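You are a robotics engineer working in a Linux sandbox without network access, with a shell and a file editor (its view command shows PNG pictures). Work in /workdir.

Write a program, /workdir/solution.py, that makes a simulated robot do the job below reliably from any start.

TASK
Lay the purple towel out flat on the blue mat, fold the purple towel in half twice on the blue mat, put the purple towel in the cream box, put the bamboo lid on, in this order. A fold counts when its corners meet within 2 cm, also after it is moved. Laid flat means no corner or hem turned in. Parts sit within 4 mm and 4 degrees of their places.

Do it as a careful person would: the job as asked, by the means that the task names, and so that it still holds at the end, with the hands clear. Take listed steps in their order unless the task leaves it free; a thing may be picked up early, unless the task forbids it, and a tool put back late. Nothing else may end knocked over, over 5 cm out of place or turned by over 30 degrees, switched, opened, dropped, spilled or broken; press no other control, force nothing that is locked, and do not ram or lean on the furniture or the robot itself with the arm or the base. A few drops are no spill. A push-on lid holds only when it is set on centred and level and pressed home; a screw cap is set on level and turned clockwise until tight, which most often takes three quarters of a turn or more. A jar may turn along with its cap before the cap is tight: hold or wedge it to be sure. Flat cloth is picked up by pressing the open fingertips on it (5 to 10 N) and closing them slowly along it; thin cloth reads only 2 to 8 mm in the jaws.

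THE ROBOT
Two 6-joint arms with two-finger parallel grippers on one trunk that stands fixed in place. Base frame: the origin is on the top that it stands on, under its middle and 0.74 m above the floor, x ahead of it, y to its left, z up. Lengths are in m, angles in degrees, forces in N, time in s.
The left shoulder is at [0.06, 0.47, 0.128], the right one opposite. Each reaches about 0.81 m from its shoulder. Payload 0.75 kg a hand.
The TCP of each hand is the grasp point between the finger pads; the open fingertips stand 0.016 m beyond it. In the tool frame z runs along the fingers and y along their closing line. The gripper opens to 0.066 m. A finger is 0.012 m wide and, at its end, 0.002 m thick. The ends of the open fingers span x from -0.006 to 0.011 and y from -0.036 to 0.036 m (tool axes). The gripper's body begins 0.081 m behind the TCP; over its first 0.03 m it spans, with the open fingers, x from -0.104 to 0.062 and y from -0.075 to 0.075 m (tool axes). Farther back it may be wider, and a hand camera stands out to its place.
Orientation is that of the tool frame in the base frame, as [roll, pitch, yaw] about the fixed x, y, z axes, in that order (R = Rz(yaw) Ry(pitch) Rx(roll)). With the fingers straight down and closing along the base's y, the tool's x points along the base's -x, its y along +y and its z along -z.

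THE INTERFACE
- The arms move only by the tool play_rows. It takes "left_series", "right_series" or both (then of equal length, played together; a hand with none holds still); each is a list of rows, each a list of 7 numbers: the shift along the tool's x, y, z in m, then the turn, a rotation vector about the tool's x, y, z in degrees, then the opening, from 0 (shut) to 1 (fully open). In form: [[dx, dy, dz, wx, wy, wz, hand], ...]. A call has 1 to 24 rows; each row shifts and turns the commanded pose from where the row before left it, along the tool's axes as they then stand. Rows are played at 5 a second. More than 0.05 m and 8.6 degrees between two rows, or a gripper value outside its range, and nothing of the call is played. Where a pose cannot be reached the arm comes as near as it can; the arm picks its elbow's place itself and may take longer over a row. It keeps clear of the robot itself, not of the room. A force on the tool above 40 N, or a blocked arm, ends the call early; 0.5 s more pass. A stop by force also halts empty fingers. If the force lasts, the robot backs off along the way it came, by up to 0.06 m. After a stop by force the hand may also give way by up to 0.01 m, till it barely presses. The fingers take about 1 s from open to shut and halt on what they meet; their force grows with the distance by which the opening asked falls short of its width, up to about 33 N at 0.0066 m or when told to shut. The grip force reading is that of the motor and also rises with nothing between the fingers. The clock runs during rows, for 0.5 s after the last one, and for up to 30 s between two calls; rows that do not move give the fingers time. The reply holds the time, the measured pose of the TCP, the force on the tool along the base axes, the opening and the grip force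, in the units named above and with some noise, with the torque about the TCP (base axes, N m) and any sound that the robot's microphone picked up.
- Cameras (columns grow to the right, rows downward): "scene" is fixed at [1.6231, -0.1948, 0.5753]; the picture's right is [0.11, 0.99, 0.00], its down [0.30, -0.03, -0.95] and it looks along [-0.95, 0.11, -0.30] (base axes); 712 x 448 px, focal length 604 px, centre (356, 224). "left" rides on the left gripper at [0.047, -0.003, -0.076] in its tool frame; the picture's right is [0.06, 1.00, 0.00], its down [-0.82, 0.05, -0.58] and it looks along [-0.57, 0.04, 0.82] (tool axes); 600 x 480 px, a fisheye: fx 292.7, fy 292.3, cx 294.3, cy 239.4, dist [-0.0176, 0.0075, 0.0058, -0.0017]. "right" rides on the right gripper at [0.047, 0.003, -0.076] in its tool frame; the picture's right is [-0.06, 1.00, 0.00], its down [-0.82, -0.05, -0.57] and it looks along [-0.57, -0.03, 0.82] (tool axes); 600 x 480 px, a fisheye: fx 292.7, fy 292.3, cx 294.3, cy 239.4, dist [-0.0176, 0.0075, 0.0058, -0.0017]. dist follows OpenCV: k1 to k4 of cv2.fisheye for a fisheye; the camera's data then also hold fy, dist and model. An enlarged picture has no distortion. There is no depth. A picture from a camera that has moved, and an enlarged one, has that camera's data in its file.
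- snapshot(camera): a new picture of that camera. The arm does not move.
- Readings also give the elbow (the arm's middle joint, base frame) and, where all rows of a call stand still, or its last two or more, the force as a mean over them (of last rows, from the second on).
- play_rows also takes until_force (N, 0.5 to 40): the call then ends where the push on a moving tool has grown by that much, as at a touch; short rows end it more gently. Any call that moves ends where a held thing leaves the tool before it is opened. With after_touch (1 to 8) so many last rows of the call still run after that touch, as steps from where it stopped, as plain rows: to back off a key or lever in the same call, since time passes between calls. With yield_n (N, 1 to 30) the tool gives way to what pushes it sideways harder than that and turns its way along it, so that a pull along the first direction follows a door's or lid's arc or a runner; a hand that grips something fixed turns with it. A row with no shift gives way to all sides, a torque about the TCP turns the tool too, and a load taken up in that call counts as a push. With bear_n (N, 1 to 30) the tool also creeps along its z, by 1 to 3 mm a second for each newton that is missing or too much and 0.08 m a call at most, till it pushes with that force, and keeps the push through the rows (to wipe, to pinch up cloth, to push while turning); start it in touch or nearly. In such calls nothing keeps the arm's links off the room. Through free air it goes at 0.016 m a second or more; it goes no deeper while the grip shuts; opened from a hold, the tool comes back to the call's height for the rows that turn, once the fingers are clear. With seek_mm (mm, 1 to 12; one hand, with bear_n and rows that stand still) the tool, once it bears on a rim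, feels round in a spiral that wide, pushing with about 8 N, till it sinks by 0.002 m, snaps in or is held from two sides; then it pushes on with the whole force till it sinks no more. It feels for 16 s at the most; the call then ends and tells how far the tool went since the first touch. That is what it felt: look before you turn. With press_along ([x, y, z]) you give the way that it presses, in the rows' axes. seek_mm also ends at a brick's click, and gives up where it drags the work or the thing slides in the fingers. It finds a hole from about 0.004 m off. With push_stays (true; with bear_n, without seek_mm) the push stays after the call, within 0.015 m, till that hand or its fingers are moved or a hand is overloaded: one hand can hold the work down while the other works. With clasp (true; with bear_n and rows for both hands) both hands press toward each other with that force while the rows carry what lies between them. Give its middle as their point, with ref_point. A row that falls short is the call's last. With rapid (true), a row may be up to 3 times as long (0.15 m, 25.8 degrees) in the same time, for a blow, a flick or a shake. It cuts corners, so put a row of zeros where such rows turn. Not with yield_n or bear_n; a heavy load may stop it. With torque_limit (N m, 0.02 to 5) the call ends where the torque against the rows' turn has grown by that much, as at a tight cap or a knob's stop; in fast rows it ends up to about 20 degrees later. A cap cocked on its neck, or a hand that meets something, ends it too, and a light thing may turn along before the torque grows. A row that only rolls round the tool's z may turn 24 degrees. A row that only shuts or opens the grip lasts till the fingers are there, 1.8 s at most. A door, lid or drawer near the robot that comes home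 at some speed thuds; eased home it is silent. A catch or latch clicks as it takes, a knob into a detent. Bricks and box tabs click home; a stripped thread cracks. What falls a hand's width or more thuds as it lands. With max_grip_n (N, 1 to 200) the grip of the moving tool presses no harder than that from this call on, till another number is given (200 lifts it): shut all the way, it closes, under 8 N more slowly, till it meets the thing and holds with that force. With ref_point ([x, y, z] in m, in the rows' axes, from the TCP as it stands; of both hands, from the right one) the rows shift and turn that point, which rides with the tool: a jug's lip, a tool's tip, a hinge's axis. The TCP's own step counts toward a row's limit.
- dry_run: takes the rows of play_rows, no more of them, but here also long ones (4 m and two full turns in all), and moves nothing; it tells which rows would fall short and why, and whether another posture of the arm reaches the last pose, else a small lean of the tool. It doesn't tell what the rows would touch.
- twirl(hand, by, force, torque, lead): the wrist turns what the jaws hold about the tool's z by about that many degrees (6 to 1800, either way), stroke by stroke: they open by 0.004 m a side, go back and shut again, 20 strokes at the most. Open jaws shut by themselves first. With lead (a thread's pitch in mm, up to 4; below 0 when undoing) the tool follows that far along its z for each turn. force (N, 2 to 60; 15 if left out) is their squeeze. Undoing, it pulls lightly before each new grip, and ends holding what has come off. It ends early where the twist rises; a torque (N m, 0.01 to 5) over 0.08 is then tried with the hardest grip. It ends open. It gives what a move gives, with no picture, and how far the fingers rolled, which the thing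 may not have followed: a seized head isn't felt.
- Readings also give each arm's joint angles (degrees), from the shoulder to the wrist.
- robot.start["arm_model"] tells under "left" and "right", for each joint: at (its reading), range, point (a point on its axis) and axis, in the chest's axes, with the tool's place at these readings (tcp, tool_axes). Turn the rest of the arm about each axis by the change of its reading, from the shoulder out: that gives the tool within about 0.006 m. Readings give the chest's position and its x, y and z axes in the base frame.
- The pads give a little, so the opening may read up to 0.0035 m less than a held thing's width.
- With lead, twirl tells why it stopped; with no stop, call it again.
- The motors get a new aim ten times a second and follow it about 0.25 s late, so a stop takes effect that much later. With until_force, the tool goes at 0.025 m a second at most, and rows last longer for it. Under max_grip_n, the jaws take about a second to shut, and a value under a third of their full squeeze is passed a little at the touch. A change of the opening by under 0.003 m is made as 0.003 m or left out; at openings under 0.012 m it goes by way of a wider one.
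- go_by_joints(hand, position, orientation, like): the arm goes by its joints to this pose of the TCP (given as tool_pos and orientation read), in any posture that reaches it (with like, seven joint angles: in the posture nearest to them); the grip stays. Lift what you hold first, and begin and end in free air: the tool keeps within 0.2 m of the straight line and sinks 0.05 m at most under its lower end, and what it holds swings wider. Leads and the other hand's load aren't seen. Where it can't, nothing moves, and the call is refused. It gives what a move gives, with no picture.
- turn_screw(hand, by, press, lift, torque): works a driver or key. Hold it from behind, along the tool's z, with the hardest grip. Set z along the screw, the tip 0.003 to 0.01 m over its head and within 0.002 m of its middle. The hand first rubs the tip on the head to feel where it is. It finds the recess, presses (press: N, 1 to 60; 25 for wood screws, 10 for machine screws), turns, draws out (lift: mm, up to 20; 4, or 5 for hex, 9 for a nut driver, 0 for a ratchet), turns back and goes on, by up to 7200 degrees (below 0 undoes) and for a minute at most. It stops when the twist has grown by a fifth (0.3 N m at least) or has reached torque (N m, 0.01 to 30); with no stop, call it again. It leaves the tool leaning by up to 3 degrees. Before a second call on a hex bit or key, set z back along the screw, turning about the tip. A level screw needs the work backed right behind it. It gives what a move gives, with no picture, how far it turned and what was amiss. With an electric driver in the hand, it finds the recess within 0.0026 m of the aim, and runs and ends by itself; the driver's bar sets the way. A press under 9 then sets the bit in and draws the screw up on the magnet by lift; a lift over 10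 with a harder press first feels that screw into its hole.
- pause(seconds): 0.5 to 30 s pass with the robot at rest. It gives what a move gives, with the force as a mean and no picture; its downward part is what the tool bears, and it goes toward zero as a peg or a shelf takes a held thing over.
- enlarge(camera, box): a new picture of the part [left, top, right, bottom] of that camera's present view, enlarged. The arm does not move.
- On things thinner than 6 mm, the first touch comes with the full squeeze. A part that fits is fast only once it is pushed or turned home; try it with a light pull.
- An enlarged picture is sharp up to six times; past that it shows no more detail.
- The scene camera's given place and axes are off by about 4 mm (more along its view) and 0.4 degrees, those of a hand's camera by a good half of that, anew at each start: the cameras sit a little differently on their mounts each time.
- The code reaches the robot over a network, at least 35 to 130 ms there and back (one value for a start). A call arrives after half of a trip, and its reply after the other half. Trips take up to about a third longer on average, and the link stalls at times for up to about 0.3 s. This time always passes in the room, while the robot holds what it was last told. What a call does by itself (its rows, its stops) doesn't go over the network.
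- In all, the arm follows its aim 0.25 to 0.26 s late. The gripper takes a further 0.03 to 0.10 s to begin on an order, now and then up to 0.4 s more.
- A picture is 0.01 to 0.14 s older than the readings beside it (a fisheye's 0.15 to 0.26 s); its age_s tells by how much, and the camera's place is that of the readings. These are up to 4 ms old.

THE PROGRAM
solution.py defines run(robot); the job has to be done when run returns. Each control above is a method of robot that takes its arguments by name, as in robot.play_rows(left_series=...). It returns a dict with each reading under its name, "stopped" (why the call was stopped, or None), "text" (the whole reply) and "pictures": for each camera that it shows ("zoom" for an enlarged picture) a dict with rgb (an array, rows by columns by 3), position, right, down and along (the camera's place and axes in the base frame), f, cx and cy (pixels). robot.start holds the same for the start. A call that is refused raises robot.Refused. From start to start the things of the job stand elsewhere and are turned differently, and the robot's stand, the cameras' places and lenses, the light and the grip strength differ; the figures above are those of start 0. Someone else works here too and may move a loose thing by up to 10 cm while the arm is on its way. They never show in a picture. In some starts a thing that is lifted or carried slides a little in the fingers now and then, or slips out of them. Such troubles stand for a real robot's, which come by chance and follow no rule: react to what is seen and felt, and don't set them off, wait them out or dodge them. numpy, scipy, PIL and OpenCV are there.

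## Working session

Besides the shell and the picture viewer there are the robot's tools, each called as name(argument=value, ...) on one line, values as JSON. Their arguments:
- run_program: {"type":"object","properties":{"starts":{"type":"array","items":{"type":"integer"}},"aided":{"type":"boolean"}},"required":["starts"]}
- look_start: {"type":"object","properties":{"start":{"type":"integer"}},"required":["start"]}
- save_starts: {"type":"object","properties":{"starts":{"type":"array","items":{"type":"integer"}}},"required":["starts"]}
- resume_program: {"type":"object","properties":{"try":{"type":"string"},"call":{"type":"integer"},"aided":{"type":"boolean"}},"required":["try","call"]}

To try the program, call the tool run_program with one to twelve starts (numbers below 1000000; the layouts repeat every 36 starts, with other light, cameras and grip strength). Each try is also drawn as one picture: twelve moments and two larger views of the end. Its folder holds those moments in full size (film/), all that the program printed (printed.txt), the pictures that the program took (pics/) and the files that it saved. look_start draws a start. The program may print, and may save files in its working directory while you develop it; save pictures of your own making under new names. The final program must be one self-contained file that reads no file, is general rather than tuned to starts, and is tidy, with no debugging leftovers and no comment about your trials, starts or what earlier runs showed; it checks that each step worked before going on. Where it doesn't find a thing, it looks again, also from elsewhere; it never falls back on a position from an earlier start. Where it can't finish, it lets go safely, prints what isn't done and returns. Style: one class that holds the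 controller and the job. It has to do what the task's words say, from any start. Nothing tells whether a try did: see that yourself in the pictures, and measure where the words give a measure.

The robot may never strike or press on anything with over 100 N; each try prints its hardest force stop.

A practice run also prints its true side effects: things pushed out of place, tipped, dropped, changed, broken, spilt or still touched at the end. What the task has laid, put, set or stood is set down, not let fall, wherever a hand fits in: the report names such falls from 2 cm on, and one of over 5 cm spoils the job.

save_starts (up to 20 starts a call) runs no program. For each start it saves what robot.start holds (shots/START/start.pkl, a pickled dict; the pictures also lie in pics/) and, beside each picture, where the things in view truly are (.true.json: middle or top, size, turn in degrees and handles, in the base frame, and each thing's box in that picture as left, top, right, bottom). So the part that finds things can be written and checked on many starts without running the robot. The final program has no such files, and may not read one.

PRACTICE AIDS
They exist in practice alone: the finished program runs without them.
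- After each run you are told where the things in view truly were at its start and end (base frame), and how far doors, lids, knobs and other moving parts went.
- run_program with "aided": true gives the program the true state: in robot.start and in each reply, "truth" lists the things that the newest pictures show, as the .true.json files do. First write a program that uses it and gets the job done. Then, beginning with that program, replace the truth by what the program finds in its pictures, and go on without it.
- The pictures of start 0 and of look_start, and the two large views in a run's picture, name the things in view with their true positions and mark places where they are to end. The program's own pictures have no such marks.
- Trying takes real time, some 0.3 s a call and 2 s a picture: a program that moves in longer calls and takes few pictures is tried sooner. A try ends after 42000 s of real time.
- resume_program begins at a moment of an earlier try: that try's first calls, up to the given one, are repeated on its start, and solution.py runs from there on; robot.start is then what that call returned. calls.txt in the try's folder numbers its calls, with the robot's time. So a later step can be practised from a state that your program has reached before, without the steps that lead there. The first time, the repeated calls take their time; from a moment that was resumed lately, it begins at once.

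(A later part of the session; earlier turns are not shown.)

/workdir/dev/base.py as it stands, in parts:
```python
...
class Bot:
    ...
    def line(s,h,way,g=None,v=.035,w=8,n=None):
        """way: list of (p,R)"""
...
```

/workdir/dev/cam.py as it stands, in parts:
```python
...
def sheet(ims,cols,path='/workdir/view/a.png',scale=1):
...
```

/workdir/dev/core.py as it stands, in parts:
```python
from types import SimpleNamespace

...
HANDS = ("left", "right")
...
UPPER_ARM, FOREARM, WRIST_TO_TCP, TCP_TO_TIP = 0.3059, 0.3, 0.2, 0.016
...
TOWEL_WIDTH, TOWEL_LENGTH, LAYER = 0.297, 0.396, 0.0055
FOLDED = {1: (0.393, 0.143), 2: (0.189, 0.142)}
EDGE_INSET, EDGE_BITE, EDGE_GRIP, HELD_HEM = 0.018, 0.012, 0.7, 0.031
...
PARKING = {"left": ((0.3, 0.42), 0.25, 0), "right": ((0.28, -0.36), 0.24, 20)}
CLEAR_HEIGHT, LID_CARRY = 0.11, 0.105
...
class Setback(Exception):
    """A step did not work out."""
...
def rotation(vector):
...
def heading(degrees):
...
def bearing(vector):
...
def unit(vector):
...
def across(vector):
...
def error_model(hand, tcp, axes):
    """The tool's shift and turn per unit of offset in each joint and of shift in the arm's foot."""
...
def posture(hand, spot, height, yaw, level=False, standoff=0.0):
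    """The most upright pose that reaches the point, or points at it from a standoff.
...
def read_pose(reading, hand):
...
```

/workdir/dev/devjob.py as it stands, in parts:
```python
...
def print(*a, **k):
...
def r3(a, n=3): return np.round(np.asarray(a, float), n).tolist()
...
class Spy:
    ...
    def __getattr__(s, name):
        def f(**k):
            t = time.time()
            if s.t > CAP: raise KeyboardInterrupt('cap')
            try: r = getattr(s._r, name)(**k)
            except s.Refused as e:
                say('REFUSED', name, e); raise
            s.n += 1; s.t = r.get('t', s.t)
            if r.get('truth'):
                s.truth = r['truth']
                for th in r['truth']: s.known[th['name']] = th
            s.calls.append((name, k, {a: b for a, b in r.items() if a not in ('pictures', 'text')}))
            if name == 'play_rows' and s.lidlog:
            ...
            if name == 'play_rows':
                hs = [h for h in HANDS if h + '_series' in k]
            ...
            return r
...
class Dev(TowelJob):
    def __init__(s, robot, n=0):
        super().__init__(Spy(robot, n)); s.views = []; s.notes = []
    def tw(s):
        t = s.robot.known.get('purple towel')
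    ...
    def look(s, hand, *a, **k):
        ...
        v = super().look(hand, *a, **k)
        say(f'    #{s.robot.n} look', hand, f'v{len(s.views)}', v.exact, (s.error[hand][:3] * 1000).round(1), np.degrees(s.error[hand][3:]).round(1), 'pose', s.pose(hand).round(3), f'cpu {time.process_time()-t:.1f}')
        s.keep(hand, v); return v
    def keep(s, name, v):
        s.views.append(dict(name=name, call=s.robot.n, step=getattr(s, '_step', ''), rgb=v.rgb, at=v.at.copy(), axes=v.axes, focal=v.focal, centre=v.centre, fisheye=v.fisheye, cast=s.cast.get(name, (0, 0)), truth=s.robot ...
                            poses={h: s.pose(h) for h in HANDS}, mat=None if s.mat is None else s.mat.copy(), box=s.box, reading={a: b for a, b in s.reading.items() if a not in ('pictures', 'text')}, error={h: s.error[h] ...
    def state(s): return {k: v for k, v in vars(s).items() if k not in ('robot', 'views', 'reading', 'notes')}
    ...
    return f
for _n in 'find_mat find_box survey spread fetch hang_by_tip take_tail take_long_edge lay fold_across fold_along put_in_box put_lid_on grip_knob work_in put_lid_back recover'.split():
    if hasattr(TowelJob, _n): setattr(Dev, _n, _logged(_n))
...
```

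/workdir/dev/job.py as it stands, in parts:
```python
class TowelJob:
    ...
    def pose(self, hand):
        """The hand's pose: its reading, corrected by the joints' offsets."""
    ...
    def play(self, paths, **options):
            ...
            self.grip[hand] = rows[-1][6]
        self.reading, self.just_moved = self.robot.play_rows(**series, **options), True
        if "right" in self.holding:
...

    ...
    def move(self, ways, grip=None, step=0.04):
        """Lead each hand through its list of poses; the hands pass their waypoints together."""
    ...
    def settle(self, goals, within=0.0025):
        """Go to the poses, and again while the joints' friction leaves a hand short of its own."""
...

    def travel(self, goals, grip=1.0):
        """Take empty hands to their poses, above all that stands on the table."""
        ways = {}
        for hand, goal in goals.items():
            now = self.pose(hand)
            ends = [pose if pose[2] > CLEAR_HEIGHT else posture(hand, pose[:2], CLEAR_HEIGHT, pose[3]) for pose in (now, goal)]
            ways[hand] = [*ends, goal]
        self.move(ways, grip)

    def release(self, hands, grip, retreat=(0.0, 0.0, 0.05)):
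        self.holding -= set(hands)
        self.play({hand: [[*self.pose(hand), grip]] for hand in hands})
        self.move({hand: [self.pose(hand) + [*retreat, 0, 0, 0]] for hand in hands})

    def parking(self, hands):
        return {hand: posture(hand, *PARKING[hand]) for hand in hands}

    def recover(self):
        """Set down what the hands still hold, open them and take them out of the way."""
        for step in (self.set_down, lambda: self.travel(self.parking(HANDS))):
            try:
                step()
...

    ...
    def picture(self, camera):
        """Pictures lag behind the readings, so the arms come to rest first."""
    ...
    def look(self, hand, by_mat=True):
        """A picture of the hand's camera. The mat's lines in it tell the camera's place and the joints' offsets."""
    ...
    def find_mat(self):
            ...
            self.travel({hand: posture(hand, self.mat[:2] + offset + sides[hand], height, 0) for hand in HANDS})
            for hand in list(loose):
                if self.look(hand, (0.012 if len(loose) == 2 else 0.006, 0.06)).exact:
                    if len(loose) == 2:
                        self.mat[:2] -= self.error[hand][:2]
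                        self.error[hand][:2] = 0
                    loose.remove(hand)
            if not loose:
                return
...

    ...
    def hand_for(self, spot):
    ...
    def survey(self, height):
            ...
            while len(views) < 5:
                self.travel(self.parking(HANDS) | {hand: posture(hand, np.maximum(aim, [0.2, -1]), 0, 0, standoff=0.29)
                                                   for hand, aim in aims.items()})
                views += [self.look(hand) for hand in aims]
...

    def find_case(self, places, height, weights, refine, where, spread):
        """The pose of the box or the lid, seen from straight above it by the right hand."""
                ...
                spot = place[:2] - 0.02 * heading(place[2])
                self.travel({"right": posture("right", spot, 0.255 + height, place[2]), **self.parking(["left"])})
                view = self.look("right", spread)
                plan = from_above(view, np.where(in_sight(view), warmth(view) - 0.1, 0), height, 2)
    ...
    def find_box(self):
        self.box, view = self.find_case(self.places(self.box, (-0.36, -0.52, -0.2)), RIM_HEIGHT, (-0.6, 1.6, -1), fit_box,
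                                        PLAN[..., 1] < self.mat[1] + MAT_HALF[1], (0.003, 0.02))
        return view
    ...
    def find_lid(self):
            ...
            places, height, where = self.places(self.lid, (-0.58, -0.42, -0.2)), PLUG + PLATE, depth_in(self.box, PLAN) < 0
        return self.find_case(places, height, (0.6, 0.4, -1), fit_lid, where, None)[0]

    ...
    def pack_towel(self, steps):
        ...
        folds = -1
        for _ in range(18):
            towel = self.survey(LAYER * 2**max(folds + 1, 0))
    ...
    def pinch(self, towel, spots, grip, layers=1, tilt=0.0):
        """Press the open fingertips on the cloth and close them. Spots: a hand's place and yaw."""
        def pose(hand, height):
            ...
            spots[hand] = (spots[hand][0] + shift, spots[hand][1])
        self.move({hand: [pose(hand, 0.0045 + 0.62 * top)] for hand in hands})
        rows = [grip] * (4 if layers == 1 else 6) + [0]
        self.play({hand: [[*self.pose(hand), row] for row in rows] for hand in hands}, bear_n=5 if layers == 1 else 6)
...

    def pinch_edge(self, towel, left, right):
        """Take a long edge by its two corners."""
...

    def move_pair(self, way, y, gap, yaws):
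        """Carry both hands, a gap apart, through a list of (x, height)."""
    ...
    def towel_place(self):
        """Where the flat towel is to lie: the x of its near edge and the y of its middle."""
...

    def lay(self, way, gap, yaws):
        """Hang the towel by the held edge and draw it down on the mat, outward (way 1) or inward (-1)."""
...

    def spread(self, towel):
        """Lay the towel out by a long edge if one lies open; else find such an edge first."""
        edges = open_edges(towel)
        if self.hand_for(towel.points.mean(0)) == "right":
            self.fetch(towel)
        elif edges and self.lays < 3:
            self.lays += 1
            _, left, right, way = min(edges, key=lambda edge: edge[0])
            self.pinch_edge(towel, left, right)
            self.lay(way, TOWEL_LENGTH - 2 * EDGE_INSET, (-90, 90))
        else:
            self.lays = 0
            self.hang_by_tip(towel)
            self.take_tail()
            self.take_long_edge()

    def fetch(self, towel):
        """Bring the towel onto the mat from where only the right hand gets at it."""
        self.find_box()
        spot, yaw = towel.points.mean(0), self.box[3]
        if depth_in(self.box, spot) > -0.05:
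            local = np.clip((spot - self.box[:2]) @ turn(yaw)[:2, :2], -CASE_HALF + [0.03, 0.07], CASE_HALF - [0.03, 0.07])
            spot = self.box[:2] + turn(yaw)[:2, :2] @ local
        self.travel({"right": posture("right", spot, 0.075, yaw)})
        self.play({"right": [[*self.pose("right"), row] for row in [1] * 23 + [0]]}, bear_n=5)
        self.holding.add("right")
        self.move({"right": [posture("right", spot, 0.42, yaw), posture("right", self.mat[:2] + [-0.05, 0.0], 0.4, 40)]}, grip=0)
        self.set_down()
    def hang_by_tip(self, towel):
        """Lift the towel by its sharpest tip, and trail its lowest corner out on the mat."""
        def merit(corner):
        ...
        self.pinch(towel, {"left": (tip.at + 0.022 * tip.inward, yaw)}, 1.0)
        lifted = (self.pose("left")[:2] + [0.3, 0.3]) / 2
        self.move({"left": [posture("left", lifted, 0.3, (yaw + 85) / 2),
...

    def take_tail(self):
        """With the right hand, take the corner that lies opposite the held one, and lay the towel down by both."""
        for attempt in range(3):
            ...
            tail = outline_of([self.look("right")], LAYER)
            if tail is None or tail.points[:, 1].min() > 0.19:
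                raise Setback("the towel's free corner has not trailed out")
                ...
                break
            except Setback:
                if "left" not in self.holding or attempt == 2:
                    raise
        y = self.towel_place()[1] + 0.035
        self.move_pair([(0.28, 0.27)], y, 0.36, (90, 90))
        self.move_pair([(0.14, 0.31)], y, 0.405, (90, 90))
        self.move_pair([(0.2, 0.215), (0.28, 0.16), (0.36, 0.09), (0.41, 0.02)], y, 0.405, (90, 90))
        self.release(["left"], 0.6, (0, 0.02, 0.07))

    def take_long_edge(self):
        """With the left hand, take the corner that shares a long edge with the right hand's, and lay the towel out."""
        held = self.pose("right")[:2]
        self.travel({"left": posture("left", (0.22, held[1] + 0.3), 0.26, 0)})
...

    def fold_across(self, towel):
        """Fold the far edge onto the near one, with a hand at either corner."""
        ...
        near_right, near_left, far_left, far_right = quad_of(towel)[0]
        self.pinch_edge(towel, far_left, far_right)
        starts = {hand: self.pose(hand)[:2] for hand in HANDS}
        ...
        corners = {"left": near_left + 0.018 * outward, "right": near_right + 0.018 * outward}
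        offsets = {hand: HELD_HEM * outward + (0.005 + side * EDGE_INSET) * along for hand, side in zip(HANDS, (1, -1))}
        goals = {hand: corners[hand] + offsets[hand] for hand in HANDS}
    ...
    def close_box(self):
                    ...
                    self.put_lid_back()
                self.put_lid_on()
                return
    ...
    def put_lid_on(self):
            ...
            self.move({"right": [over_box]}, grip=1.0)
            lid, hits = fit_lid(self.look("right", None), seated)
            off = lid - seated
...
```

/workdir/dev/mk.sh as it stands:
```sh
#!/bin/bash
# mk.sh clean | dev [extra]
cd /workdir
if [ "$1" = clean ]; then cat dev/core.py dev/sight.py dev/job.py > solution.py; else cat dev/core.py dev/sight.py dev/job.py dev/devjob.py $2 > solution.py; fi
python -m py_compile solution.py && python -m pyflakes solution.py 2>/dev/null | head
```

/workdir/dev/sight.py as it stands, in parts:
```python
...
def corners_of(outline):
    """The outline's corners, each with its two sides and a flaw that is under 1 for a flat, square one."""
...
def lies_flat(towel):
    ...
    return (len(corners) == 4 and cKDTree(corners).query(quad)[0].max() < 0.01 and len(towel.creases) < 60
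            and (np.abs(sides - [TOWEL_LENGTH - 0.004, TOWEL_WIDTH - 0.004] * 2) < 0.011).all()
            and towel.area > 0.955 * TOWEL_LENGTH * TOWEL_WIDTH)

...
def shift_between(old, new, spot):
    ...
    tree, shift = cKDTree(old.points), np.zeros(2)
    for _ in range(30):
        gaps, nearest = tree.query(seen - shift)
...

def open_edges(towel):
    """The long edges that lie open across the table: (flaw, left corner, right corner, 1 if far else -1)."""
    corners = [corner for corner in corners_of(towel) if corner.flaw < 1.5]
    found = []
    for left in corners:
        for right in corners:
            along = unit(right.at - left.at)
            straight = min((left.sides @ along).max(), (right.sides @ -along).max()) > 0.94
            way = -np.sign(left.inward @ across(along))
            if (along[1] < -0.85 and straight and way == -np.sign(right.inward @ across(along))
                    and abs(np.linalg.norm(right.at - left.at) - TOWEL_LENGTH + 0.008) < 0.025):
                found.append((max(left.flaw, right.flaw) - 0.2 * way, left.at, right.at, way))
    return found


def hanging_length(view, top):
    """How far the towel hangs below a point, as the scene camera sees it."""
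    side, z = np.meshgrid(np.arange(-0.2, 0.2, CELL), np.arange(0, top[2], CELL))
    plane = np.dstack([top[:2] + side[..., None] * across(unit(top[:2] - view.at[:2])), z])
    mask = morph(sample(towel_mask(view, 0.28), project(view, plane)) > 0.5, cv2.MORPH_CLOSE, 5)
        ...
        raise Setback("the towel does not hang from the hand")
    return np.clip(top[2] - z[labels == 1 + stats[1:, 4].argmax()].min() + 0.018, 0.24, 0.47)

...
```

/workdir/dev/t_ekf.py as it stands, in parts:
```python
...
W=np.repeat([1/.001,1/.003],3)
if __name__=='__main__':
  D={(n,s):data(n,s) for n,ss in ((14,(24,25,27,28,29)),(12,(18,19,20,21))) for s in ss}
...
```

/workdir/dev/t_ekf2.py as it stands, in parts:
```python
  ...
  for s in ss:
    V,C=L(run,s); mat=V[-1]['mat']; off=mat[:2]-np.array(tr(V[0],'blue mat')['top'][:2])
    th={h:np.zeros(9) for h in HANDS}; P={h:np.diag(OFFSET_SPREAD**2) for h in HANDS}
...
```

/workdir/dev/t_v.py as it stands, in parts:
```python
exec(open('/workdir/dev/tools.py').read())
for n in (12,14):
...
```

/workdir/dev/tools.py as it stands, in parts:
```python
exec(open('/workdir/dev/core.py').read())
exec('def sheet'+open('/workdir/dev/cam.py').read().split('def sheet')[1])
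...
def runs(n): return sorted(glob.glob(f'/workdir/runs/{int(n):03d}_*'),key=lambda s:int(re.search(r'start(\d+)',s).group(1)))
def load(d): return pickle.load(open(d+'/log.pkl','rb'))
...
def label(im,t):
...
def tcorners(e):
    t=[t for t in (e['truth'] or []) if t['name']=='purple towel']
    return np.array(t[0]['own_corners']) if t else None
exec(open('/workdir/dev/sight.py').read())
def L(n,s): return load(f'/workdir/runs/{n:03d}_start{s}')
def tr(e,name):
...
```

```bash
cd /workdir; python - <<'EOF'
p='dev/job.py'; s=open(p).read()
def rep(a,b,cnt=1):
    global s
    assert s.count(a)>=1, a
    s=s.replace(a,b)
def between(a,b,new):
    global s
    i=s.index(a); j=s.index(b,i); s=s[:i]+new+s[j:]
between('    def travel(self','    def release(', '''    def travel(self, goals, grip=1.0):
        """Take empty hands to their poses, above all that stands on the table; an idle hand goes aside."""
        ways = {}
        for hand in HANDS:
            if hand in goals or hand not in self.holding:
                now, goal = self.pose(hand), goals[hand] if hand in goals else posture(hand, *PARKING[hand])
                ends = [pose if pose[2] > CLEAR_HEIGHT else posture(hand, pose[:2], CLEAR_HEIGHT, pose[3]) for pose in (now, goal)]
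                if hand in goals or np.linalg.norm((now - goal)[:3]) > 0.03:
                    ways[hand] = [*ends, goal]
        for hand, other in (HANDS, HANDS[::-1]):
            if len(ways) == 2 and np.linalg.norm((self.pose(hand) - ways[other][-1])[:2]) < 0.22:
                self.move({hand: ways.pop(hand)}, grip)
        if ways:
            self.move(ways, grip)

''')
between('    def parking(self','    def recover(','')
rep('lambda: self.travel(self.parking(HANDS))','lambda: self.travel({})')
rep('            self.travel(self.parking(HANDS))\n','            self.travel({})\n')
rep('''            for hand in list(loose):
                if self.look(hand, (0.012 if len(loose) == 2 else 0.006, 0.06)).exact:
                    if len(loose) == 2:
                        self.mat[:2] -= self.error[hand][:2]
                        self.error[hand][:2] = 0
                    loose.remove(hand)
''','''            for hand in list(loose):
                if self.look(hand).exact:
                    loose.remove(hand)
''')
rep('''self.travel(self.parking(HANDS) | {hand: posture(hand, np.maximum(aim, [0.2, -1]), 0, 0, standoff=0.29)
                                                   for hand, aim in aims.items()})''','''self.travel({hand: posture(hand, np.maximum(aim, [0.2, -1]), 0, 0, standoff=0.32) for hand, aim in aims.items()})''')
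rep('weights, refine, where, spread):','weights, refine, where, by_mat):')
rep('''0.255 + height, place[2]), **self.parking(["left"])})''','''0.255 + height, place[2])})''')
rep('self.look("right", spread)','self.look("right", by_mat)')
rep('MAT_HALF[1], (0.003, 0.02))','MAT_HALF[1], True)')
rep('fit_lid, where, None)','fit_lid, where, False)')
rep('self.look("right", None)','self.look("right", False)')
rep('for _ in range(18):','for _ in range(30):')
between('    def pinch_edge(','    def move_pair(','''    def pinch_edge(self, towel, left, right, way):
        """Take a long edge by its two ends; way is 1 for the far edge and -1 for the near one."""
        along = unit(right - left)
        inward = -way * across(along)
        self.pinch(towel, {"left": (left + EDGE_INSET * along + EDGE_BITE * inward, bearing(along)),
                           "right": (right - EDGE_INSET * along + EDGE_BITE * inward, bearing(-along))}, EDGE_GRIP)

''')
between('    def lay(self','    def fetch(','''    def spread(self, towel):
        """Lay the towel out by a long edge if one lies open; else lay it down by its diagonal, which opens one."""
        edges = open_edges(towel)
        if self.hand_for(towel.points.mean(0)) == "right":
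            self.fetch(towel)
        elif edges and (self.lays < 3 or towel.area > 0.9 * TOWEL_LENGTH * TOWEL_WIDTH):
            self.lays += 1
            self.lay_out(towel, *min(edges, key=lambda edge: edge[0])[1:])
        else:
            self.lays = 0
            yaw = self.hang_by_tip(towel)
            self.take_tail()
            self.lay_by_diagonal(yaw)

    def lay_out(self, towel, left, right, way):
        """Hang the towel by a long edge and draw it down on the mat, outward (way 1) or inward (-1)."""
        self.pinch_edge(towel, left, right, way)
        near, y = self.towel_place()
        gap = min(np.linalg.norm(right - left) + 0.007, TOWEL_LENGTH) - 2 * EDGE_INSET
        end = near + TOWEL_WIDTH / 2 + way * (TOWEL_WIDTH / 2 - HELD_HEM)
        start = np.clip(end - way * 0.35, 0.13, 0.55)
        self.move_pair([((left[0] + right[0] + 2 * start) / 4, 0.23), (start, 0.32)], y, gap, (-90, 90))
        curve = ((0.265, 0.24), (0.18, 0.19), (0.088, 0.115), (0.02, 0.04), (0.0, 0.012))
        self.move_pair([(end - way * rest, height) for rest, height in curve], y, gap, (-90, 90))
        self.release(HANDS, 0.5, (0, 0, 0.08))

''')
rep('''        """Lift the towel by its sharpest tip, and trail its lowest corner out on the mat."""''','''        """Lift the towel by its sharpest tip, and trail its lowest corner out on the mat; gives the hand's yaw.

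        That corner flares toward the side of the fingers where the cloth lay, so this side has to trail."""''')
between('        lifted = (self.pose("left")','    def take_tail(','''        hold = -90 if heading(yaw) @ tip.inward > 0 else 85
        lifted = (self.pose("left")[:2] + [0.3, 0.3]) / 2
        self.move({"left": [posture("left", lifted, 0.3, (yaw + hold) / 2),
                            *(posture("left", (0.3, y), 0.49, hold) for y in (0.22, 0.05))]})
        length = hanging_length(self.picture("scene"), self.pose("left")[:3])
        trail = ((0.07, -0.01), (0.2, 0.03), (0.3, 0.1), (0.36, 0.18))
        self.move({"left": [posture("left", (0.3, y), length - drop, hold) for y, drop in trail]})
        if length < 0.36:
            self.move({"left": [posture("left", (0.32, 0.44), 0.04, hold)]})
            self.release(["left"], 0.7)
            raise Setback("the towel did not hang by a corner")
        return hold

''')
rep('''take the corner that lies opposite the held one, and lay the towel down by both."""''','''take the corner that lies opposite the held one."""''')
rep('tail.points[:, 1].min() > 0.19','tail.points[:, 1].min() > 0.21')
between('''                break
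            except Setback:
                if "left" not in self.holding''','    def fold_across(','''                return
            except Setback:
                if "left" not in self.holding or attempt == 2:
                    raise

    def lay_by_diagonal(self, yaw):
        y, yaws = self.towel_place()[1] + 0.035, (yaw, 90)
        self.move_pair([(0.28, 0.27)], y, 0.36, yaws)
        self.move_pair([(0.14, 0.31), (0.21, 0.215), (0.29, 0.16), (0.37, 0.09), (0.42, 0.02)], y, 0.405, yaws)
        self.release(HANDS, 0.6, (0, 0, 0.07))

''')
rep('self.pinch_edge(towel, far_left, far_right)','self.pinch_edge(towel, far_left, far_right, 1)')
rep('(0.005 + side * EDGE_INSET)','(0.007 + side * EDGE_INSET)')
rep('''        self.move({hand: [pose(hand, 0.0045 + 0.62 * top)] for hand in hands})
''','''        self.settle({hand: pose(hand, 0.012 + top) for hand in hands}, 0.003)
        self.move({hand: [pose(hand, 0.003 + 0.5 * top)] for hand in hands})
''')
open(p,'w').write(s)

p='dev/sight.py'; s=open(p).read()
between('def open_edges(','def hanging_length(','''def open_edges(towel):
    """The long edges that lie open across the table: (flaw, left end, right end, 1 if far else -1).

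    Such an edge runs from a square corner along one of its sides to another corner, or to a doubled tip."""
    corners = corners_of(towel)
    marks = cKDTree(np.vstack([towel.points, towel.creases]))
    found = []
    for corner, other in permutations(corners, 2):
        along, length = unit(other.at - corner.at), np.linalg.norm(other.at - corner.at)
        if corner.flaw < 1.5 and (corner.sides @ along).max() > 0.95 and 0.345 < length < 0.412 and abs(along[1]) > 0.65:
            left, right = (corner.at, other.at)[::-int(np.sign(along[1]))]
            covered = np.mean(marks.query(np.linspace(left, right, 40))[0] > 0.015)
            way = -np.sign(corner.inward @ across(right - left))
            flaw = max(corner.flaw, min(other.flaw, 2)) + covered + 20 * abs(length - FLAT[0]) - 0.2 * way
            found.append((flaw, left, right, way))
    return found


''')
rep('''            and (np.abs(sides - [TOWEL_LENGTH - 0.004, TOWEL_WIDTH - 0.004] * 2) < 0.011).all()
            and towel.area > 0.955 * TOWEL_LENGTH * TOWEL_WIDTH)''','''            and (np.abs(sides - FLAT * 2) < 0.011).all() and towel.area > 0.985 * FLAT[0] * FLAT[1])''')
rep('0.24, 0.47)','0.24, 0.44)')
open(p,'w').write(s)

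p='dev/core.py'; s=open(p).read()
rep('from types import','from itertools import permutations\nfrom types import')
rep('FOLDED = {','FLAT = (0.389, 0.287)\nFOLDED = {')
open(p,'w').write(s)

p='dev/devjob.py'; s=open(p).read()
rep("(s.error[hand][:3] * 1000).round(1), np.degrees(s.error[hand][3:]).round(1),","(s.err(hand)[:3] * 1000).round(1), np.degrees(s.err(hand)[3:]).round(1), 'th', r3(np.degrees(s.offsets[hand][:6]),1), r3(s.offsets[hand][6:]*1000,0),")
rep("error={h: s.error[h].copy() for h in HANDS}","error={h: s.err(h) for h in HANDS}, offsets=dict(s.offsets)")
rep("    def tw(s):","    def err(s, h): return error_model(h, *read_pose(s.reading, h)) @ s.offsets[h]\n    def tw(s):")
rep("take_long_edge lay ","lay_by_diagonal lay_out ")
rep("""            s.calls.append((name, k, {a: b for a, b in r.items() if a not in ('pictures', 'text')}))""","""            s.calls.append((name, k, {a: b for a, b in r.items() if a not in ('pictures', 'text')} | {'offsets': dict(s.job.offsets)}))""")
rep("s.views = []; s.notes = []","s.views = []; s.notes = []; s.robot.job = s")
open(p,'w').write(s)
EOF
cat > dev/t_edge.py <<'EOF'
exec(open('/workdir/dev/tools.py').read())
ims=[]
for n in map(int,sys.argv[1:]):
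  for d in runs(n):
    if not os.path.exists(d+'/notes.pkl'): continue
    V,C=load(d)
    for _,call,nv,towel,r in pickle.load(open(d+'/notes.pkl','rb')):
        if r!=-1: continue
        e=V[nv-1]; c=tcorners(e); off=e['mat'][:2]-np.array(tr(V[0],'blue mat')['top'][:2])
        E=open_edges(towel); im=np.full((200,280,3),255,np.uint8); px=lambda p:(int((p[1]+.2)/.0025),int((p[0]-.08)/.0025))
        for p in towel.points: cv2.circle(im,px(p),0,(0,0,0),-1)
        for p in towel.creases: cv2.circle(im,px(p),0,(150,150,150),-1)
        for k in corners_of(towel): cv2.circle(im,px(k.at),3,(0,160,0) if k.flaw<1.5 else (255,150,0),1)
        if c is not None:
            for k,p in enumerate(c): cv2.putText(im,str(k),px(p[:2]+off),0,.4,(0,0,255),1)
        t=''
        if E:
            f,l,r_,w=min(E,key=lambda e:e[0]); cv2.line(im,px(l),px(r_),(255,0,0),1); t='%.1f %+d'%(f,w)
        ims.append(label(im,f"{n}/{d.split('start')[1]} #{call} {t} {'FLAT' if lies_flat(towel) else ''}"))
print(len(ims)); sheet(ims[:42],7)
EOF
python dev/t_edge.py 14
```

```text
35
```

View /workdir/view/a.png

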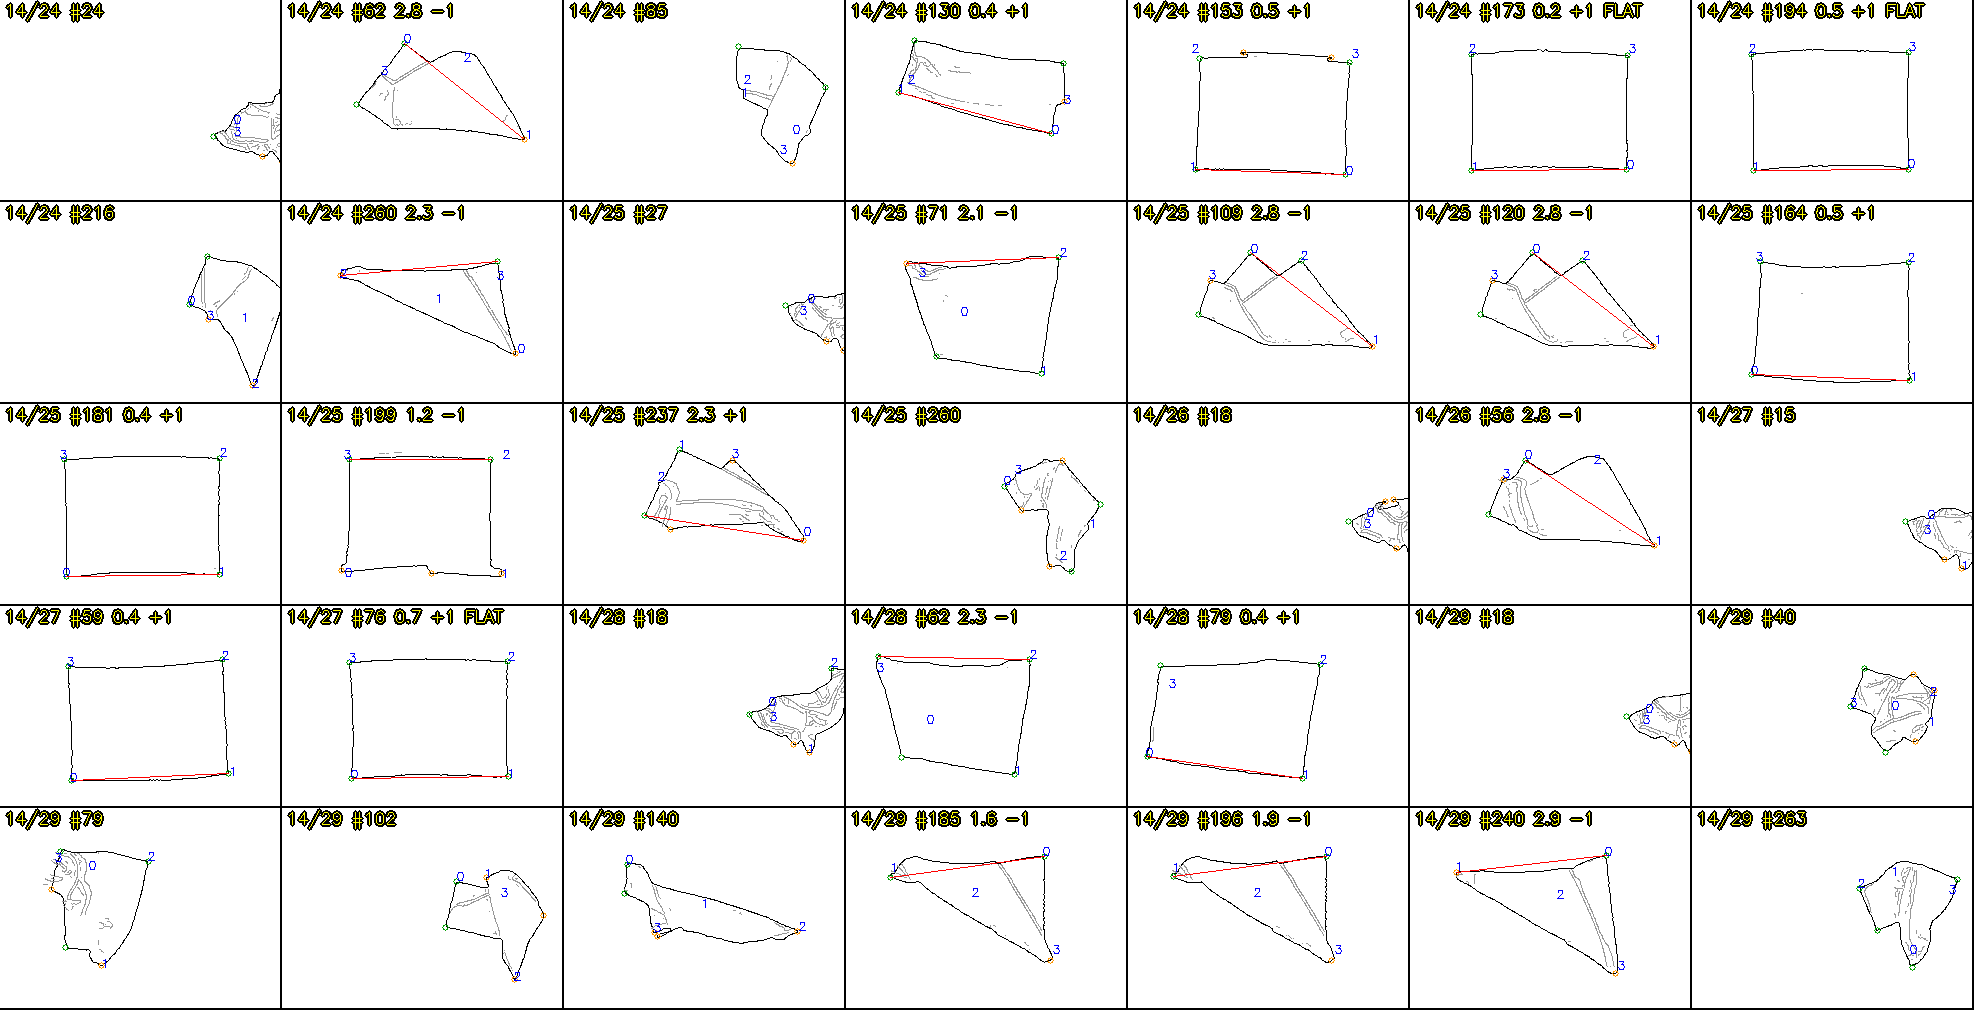

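```bash
cd /workdir; cat > dev/t_fold.py <<'EOF'
exec(open('/workdir/dev/tools.py').read())
def steps(n,s):
    out=[]
    for l in open(f'/workdir/runs/{n:03d}_start{s}/log.txt'):
        m=re.match(r'STEP (\w+) at #(\d+)',l)
        if m: out.append((m.group(1),int(m.group(2))))
    return out
def corners(c):
    t=[t for t in (c[2].get('truth') or []) if t['name']=='purple towel']
    return np.array(t[0]['own_corners']) if t else None
def tip(c,h):
    tcp,ax=read_pose(c[2],h); e=error_model(h,tcp,ax)@c[2]['offsets'][h] if 'offsets' in c[2] else np.zeros(6)
    return tcp+e[:3]+(rotation(e[3:])@ax)[:,2]*TCP_TO_TIP
def matoff(V):
    t=next(t for t in (tr(e,'blue mat') for e in V) if t); return np.r_[V[-1]['mat'][:2]-np.array(t['top'][:2]),0]
def trace(n,s,name):
    V,C=L(n,s); S=steps(n,s); off=matoff(V); base=V[0]['call']-1 if V[0]['call']>len(C) else 0
    for k,(nm,a) in enumerate(S):
        if nm!=name: continue
        b=next((x for m,x in S[k+1:] if m in ('survey','put_lid_on','recover')),len(C))
        print('--',n,s,name,a)
        for i in range(a,min(b,len(C))):
            c=C[i]
            if c[0]!='play_rows': continue
            hs=[h for h in HANDS if h+'_series' in c[1]]; P=corners(c)
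            print(i+1,*[f"{h[0]}{((tip(c,h)-off)*1000).round().astype(int).tolist()} o{c[2][h+'_opening']*1000:.1f}" for h in hs],None if P is None else str((P*1000).round().astype(int).tolist()).replace(', ',' '))
if __name__=='__main__':
    for d in runs(sys.argv[1]):
        s=int(d.split('start')[1])
        if len(sys.argv)<4 or str(s) in sys.argv[3:]: trace(int(sys.argv[1]),s,sys.argv[2])
EOF
cat > dev/sum.sh <<'EOF'
#!/bin/bash
for d in /workdir/runs/$(printf %03d $1)_start${2:-*}; do echo "== $d"; grep -E "^STEP (hang|take_tail|lay|fold|put|fetch)|SETBACK|PRINT|END|Error|Traceback|REFUSED" $d/log.txt | sed -E 's/STEP (\w+) at #([0-9]+) t([0-9]+).*/\1#\2/' | cut -c1-110 | tr '\n' ' '; echo; done
EOF
chmod +x dev/sum.sh; dev/mk.sh dev
```

```text
(no output)
```

run_program(starts=[30,31,32,33], aided=true)

```text
start 30: the program ran to its end; ended at 455 s after 286 calls; force stops 0; side effects: none; picture: runs/015_start30/film.png
truly, at the start (base frame, m): purple towel middle [0.365, 0.49, 0.028], its own corners [[0.373, 0.41, 0.003], [0.451, 0.545, 0.007], [0.275, 0.515, 0.003], [0.403, 0.411, 0.05]], 20% lying open; blue mat top [0.385, 0.155, 0.0], turned 90.0 degrees; cream box top [0.351, -0.185, 0.005], turned 84.0 degrees; cream box middle [0.351, -0.185, 0.028], turned 84.0 degrees; bamboo lid middle [0.385, -0.436, 0.017], turned 89.0 degrees; mirror pan middle [0.319, 0.35, -0.172], turned 90.0 degrees; lamp cover board middle [0.245, 0.35, -0.187], turned 90.0 degrees
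truly, at the end (base frame, m): purple towel middle [0.382, 0.172, 0.012], its own corners [[0.346, 0.283, 0.003], [0.419, -0.049, 0.005], [0.284, 0.102, 0.005], [0.475, 0.388, 0.006]], 47% lying open; blue mat top [0.385, 0.155, 0.0], turned 90.0 degrees; cream box top [0.351, -0.185, 0.005], turned 84.0 degrees; cream box middle [0.351, -0.185, 0.028], turned 84.0 degrees; bamboo lid middle [0.385, -0.436, 0.017], turned 89.0 degrees; mirror pan middle [0.319, 0.35, -0.172], turned 90.0 degrees; lamp cover board middle [0.245, 0.35, -0.187], turned 90.0 degrees; tube lamp body middle [0.245, 0.045, -0.144], turned 90.0 degrees; plug-in lamp tube middle [0.292, -0.2, -0.177], turned 90.0 degrees; plug-in lamp tube middle [0.292, -0.255, -0.177], turned 90.0 degrees; lamp tube board middle [0.245, -0.26, -0.183], turned 90.0 degrees; plug-in lamp tube middle [0.292, -0.31, -0.177], turned 90.0 degrees; wrist rest lid middle [0.29, 0.3, -0.337], turned 90.0 degrees; battery cell middle [0.36, 0.313, -0.324], turned 90.0 degrees; battery cell middle [0.36, 0.257, -0.324], turned 90.0 degrees; grille thumb nut middle [0.36, 0.385, -0.35], turned 90.0 degrees
Trying again: the load slipped out of the fingers.
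Traceback (most recent call last):
  File "solution.py", line 1240, in picture
    v = super().picture(camera)
  File "solution.py", line 730, in picture
    self.reading, self.just_moved = self.robot.pause(seconds=0.5), False
                                    ~~~~~~~~~~~~~~~~^^^^^^^^^^^^^
  File "solution.py", line 1215, in f
    if s.t > CAP: raise KeyboardInterrupt('cap')
                  ^^^^^^^^^^^^^^^^^^^^^^^^^^^^^^
KeyboardInterrupt: cap

start 31: the program ran to its end; ended at 451 s after 296 calls; force stops 0; side effects: none; picture: runs/015_start31/film.png
truly, at the start (base frame, m): purple towel middle [0.309, 0.432, 0.026], its own corners [[0.311, 0.35, 0.003], [0.411, 0.461, 0.009], [0.193, 0.48, 0.003], [0.343, 0.342, 0.043]], 23% lying open; blue mat top [0.335, 0.105, 0.0], turned 90.0 degrees; cream box top [0.279, -0.221, 0.005], turned 75.0 degrees; cream box middle [0.279, -0.221, 0.028], turned 75.0 degrees; bamboo lid middle [0.331, -0.491, 0.017], turned 91.0 degrees; mirror pan middle [0.269, 0.3, -0.172], turned 90.0 degrees
truly, at the end (base frame, m): purple towel middle [0.349, 0.123, 0.003], its own corners [[0.485, 0.329, 0.003], [0.502, -0.069, 0.003], [0.211, -0.075, 0.003], [0.193, 0.314, 0.003]], 100% lying open; blue mat top [0.335, 0.105, 0.0], turned 90.0 degrees; cream box top [0.279, -0.228, 0.005], turned 76.0 degrees; cream box middle [0.279, -0.228, 0.028], turned 76.0 degrees; bamboo lid middle [0.331, -0.491, 0.017], turned 91.0 degrees; mirror pan middle [0.269, 0.3, -0.172], turned 90.0 degrees; lamp cover board middle [0.195, 0.3, -0.187], turned 90.0 degrees; plug-in lamp tube middle [0.242, -0.25, -0.177], turned 90.0 degrees; tube lamp body middle [0.195, -0.005, -0.144], turned 90.0 degrees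; battery cell middle [0.31, 0.263, -0.324], turned 90.0 degrees; plug-in lamp tube middle [0.242, -0.305, -0.177], turned 90.0 degrees; battery cell middle [0.31, 0.207, -0.324], turned 90.0 degrees
Traceback (most recent call last):
  File "solution.py", line 1240, in picture
    v = super().picture(camera)
  File "solution.py", line 730, in picture
    self.reading, self.just_moved = self.robot.pause(seconds=0.5), False
                                    ~~~~~~~~~~~~~~~~^^^^^^^^^^^^^
  File "solution.py", line 1215, in f
    if s.t > CAP: raise KeyboardInterrupt('cap')
                  ^^^^^^^^^^^^^^^^^^^^^^^^^^^^^^
KeyboardInterrupt: cap

start 32: the program ran to its end; ended at 453 s after 299 calls; force stops 0; side effects: none; picture: runs/015_start32/film.png
truly, at the start (base frame, m): purple towel middle [0.362, 0.455, 0.026], its own corners [[0.366, 0.371, 0.003], [0.465, 0.483, 0.009], [0.25, 0.498, 0.003], [0.395, 0.366, 0.044]], 23% lying open; blue mat top [0.385, 0.155, 0.0], turned 90.0 degrees; cream box top [0.328, -0.163, 0.005], turned 86.0 degrees; cream box middle [0.328, -0.163, 0.028], turned 86.0 degrees; bamboo lid middle [0.389, -0.423, 0.017], turned 83.0 degrees
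truly, at the end (base frame, m): purple towel middle [0.32, 0.334, 0.02], its own corners [[0.268, 0.229, 0.009], [0.263, 0.297, 0.003], [0.257, 0.315, 0.017], [0.269, 0.173, 0.007]], 30% lying open; blue mat top [0.385, 0.155, 0.0], turned 90.0 degrees; cream box top [0.345, -0.156, 0.005], turned 84.0 degrees; cream box middle [0.345, -0.156, 0.028], turned 84.0 degrees; bamboo lid middle [0.389, -0.423, 0.017], turned 83.0 degrees
Trying again: a hand does not get to its place.
Trying again: a hand does not get to its place.
Trying again: a hand does not get to its place.
Trying again: the towel did not hang by a corner.
Trying again: the towel is not where it was.
Trying again: a hand does not get to its place.
Trying again: the towel did not hang by a corner.
Trying again: the towel is not where it was.
Trying again: the towel is not where it was.
Traceback (most recent call last):
  File "solution.py", line 1240, in picture
    v = super().picture(camera)
  File "solution.py", line 730, in picture
    self.reading, self.just_moved = self.robot.pause(seconds=0.5), False
                                    ~~~~~~~~~~~~~~~~^^^^^^^^^^^^^
  File "solution.py", line 1215, in f
    if s.t > CAP: raise KeyboardInterrupt('cap')
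                  ^^^^^^^^^^^^^^^^^^^^^^^^^^^^^^
KeyboardInterrupt: cap

start 33: the program ran to its end; ended at 375 s after 263 calls; force stops 0; side effects: none; picture: runs/015_start33/film.png
truly, at the start (base frame, m): purple towel middle [0.358, 0.42, 0.024], its own corners [[0.348, 0.339, 0.003], [0.463, 0.429, 0.009], [0.256, 0.478, 0.003], [0.38, 0.326, 0.042]], 23% lying open; blue mat top [0.335, 0.105, 0.0], turned 90.0 degrees; cream box top [0.287, -0.227, 0.005], turned 76.0 degrees; cream box middle [0.287, -0.227, 0.028], turned 76.0 degrees; bamboo lid middle [0.305, -0.472, 0.017], turned 90.0 degrees
truly, at the end (base frame, m): purple towel middle [0.282, -0.231, 0.019], its own corners [[0.219, -0.139, 0.017], [0.207, -0.146, 0.02], [0.215, -0.142, 0.037], [0.185, -0.161, 0.013]], 26% lying open; blue mat top [0.335, 0.105, 0.0], turned 90.0 degrees; cream box top [0.289, -0.229, 0.005], turned 76.0 degrees; cream box middle [0.289, -0.229, 0.028], turned 76.0 degrees; bamboo lid middle [0.289, -0.23, 0.065], turned 76.0 degrees
The job is done.
```

```bash
cd /workdir; dev/sum.sh 15; python dev/t_edge.py 15
```

```text
== /workdir/runs/015_start30
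hang_by_tip#15 take_tail#26 SETBACK in take_tail: the load slipped out of the fingers SETBACK in spread: the load slipped out of the fingers PRINT Trying again: the load slipped out of the fingers. hang_by_tip#71 take_tail#82 lay_by_diagonal#94 lay_out#104 lay_out#124 lay_out#144 hang_by_tip#162 take_tail#175 lay_by_diagonal#186 lay_out#196 lay_out#215 lay_out#233 hang_by_tip#251 take_tail#264 lay_by_diagonal#275 lay_out#285 Traceback (most recent call last): END 455.1 
== /workdir/runs/015_start31
hang_by_tip#18 take_tail#29 lay_by_diagonal#42 lay_out#52 lay_out#71 lay_out#90 hang_by_tip#110 take_tail#121 lay_by_diagonal#133 lay_out#143 lay_out#164 lay_out#182 hang_by_tip#202 take_tail#215 lay_by_diagonal#227 lay_out#237 lay_out#257 lay_out#277 fold_across#295 Traceback (most recent call last): END 451.0 
== /workdir/runs/015_start32
hang_by_tip#15 take_tail#27 lay_by_diagonal#37 lay_out#47 lay_out#67 fold_across#86 lay_out#108 hang_by_tip#126 SETBACK in hang_by_tip: a hand does not get to its place SETBACK in spread: a hand does not get to its place PRINT Trying again: a hand does not get to its place. hang_by_tip#151 SETBACK in hang_by_tip: a hand does not get to its place SETBACK in spread: a hand does not get to its place PRINT Trying again: a hand does not get to its place. hang_by_tip#177 SETBACK in hang_by_tip: a hand does not get to its place SETBACK in spread: a hand does not get to its place PRINT Trying again: a hand does not get to its place. hang_by_tip#202 SETBACK in hang_by_tip: the towel did not hang by a corner SETBACK in spread: the towel did not hang by a corner PRINT Trying again: the towel did not hang by a corner. hang_by_tip#225 SETBACK in hang_by_tip: the towel is not where it was SETBACK in spread: the towel is not where it was PRINT Trying again: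 the towel is not where it was. hang_by_tip#236 SETBACK in hang_by_tip: a hand does not get to its place SETBACK in spread: a hand does not get to its place PRINT Trying again: a hand does not get to its place. hang_by_tip#260 SETBACK in hang_by_tip: the towel did not hang by a corner SETBACK in spread: the towel did not hang by a corner PRINT Trying again: the towel did not hang by a corner. hang_by_tip#283 SETBACK in hang_by_tip: the towel is not where it was SETBACK in spread: the towel is not where it was PRINT Trying again: the towel is not where it was. hang_by_tip#295 SETBACK in hang_by_tip: the towel is not where it was SETBACK in spread: the towel is not where it was PRINT Trying again: the towel is not where it was. Traceback (most recent call last): END 452.5 
== /workdir/runs/015_start33
hang_by_tip#18 take_tail#31 lay_by_diagonal#41 lay_out#51 lay_out#72 lay_out#92 hang_by_tip#110 take_tail#121 lay_by_diagonal#132 lay_out#142 fold_across#162 fold_along#187 put_in_box#209 put_lid_on#234 PRINT The job is done. END 374.7 
42
```

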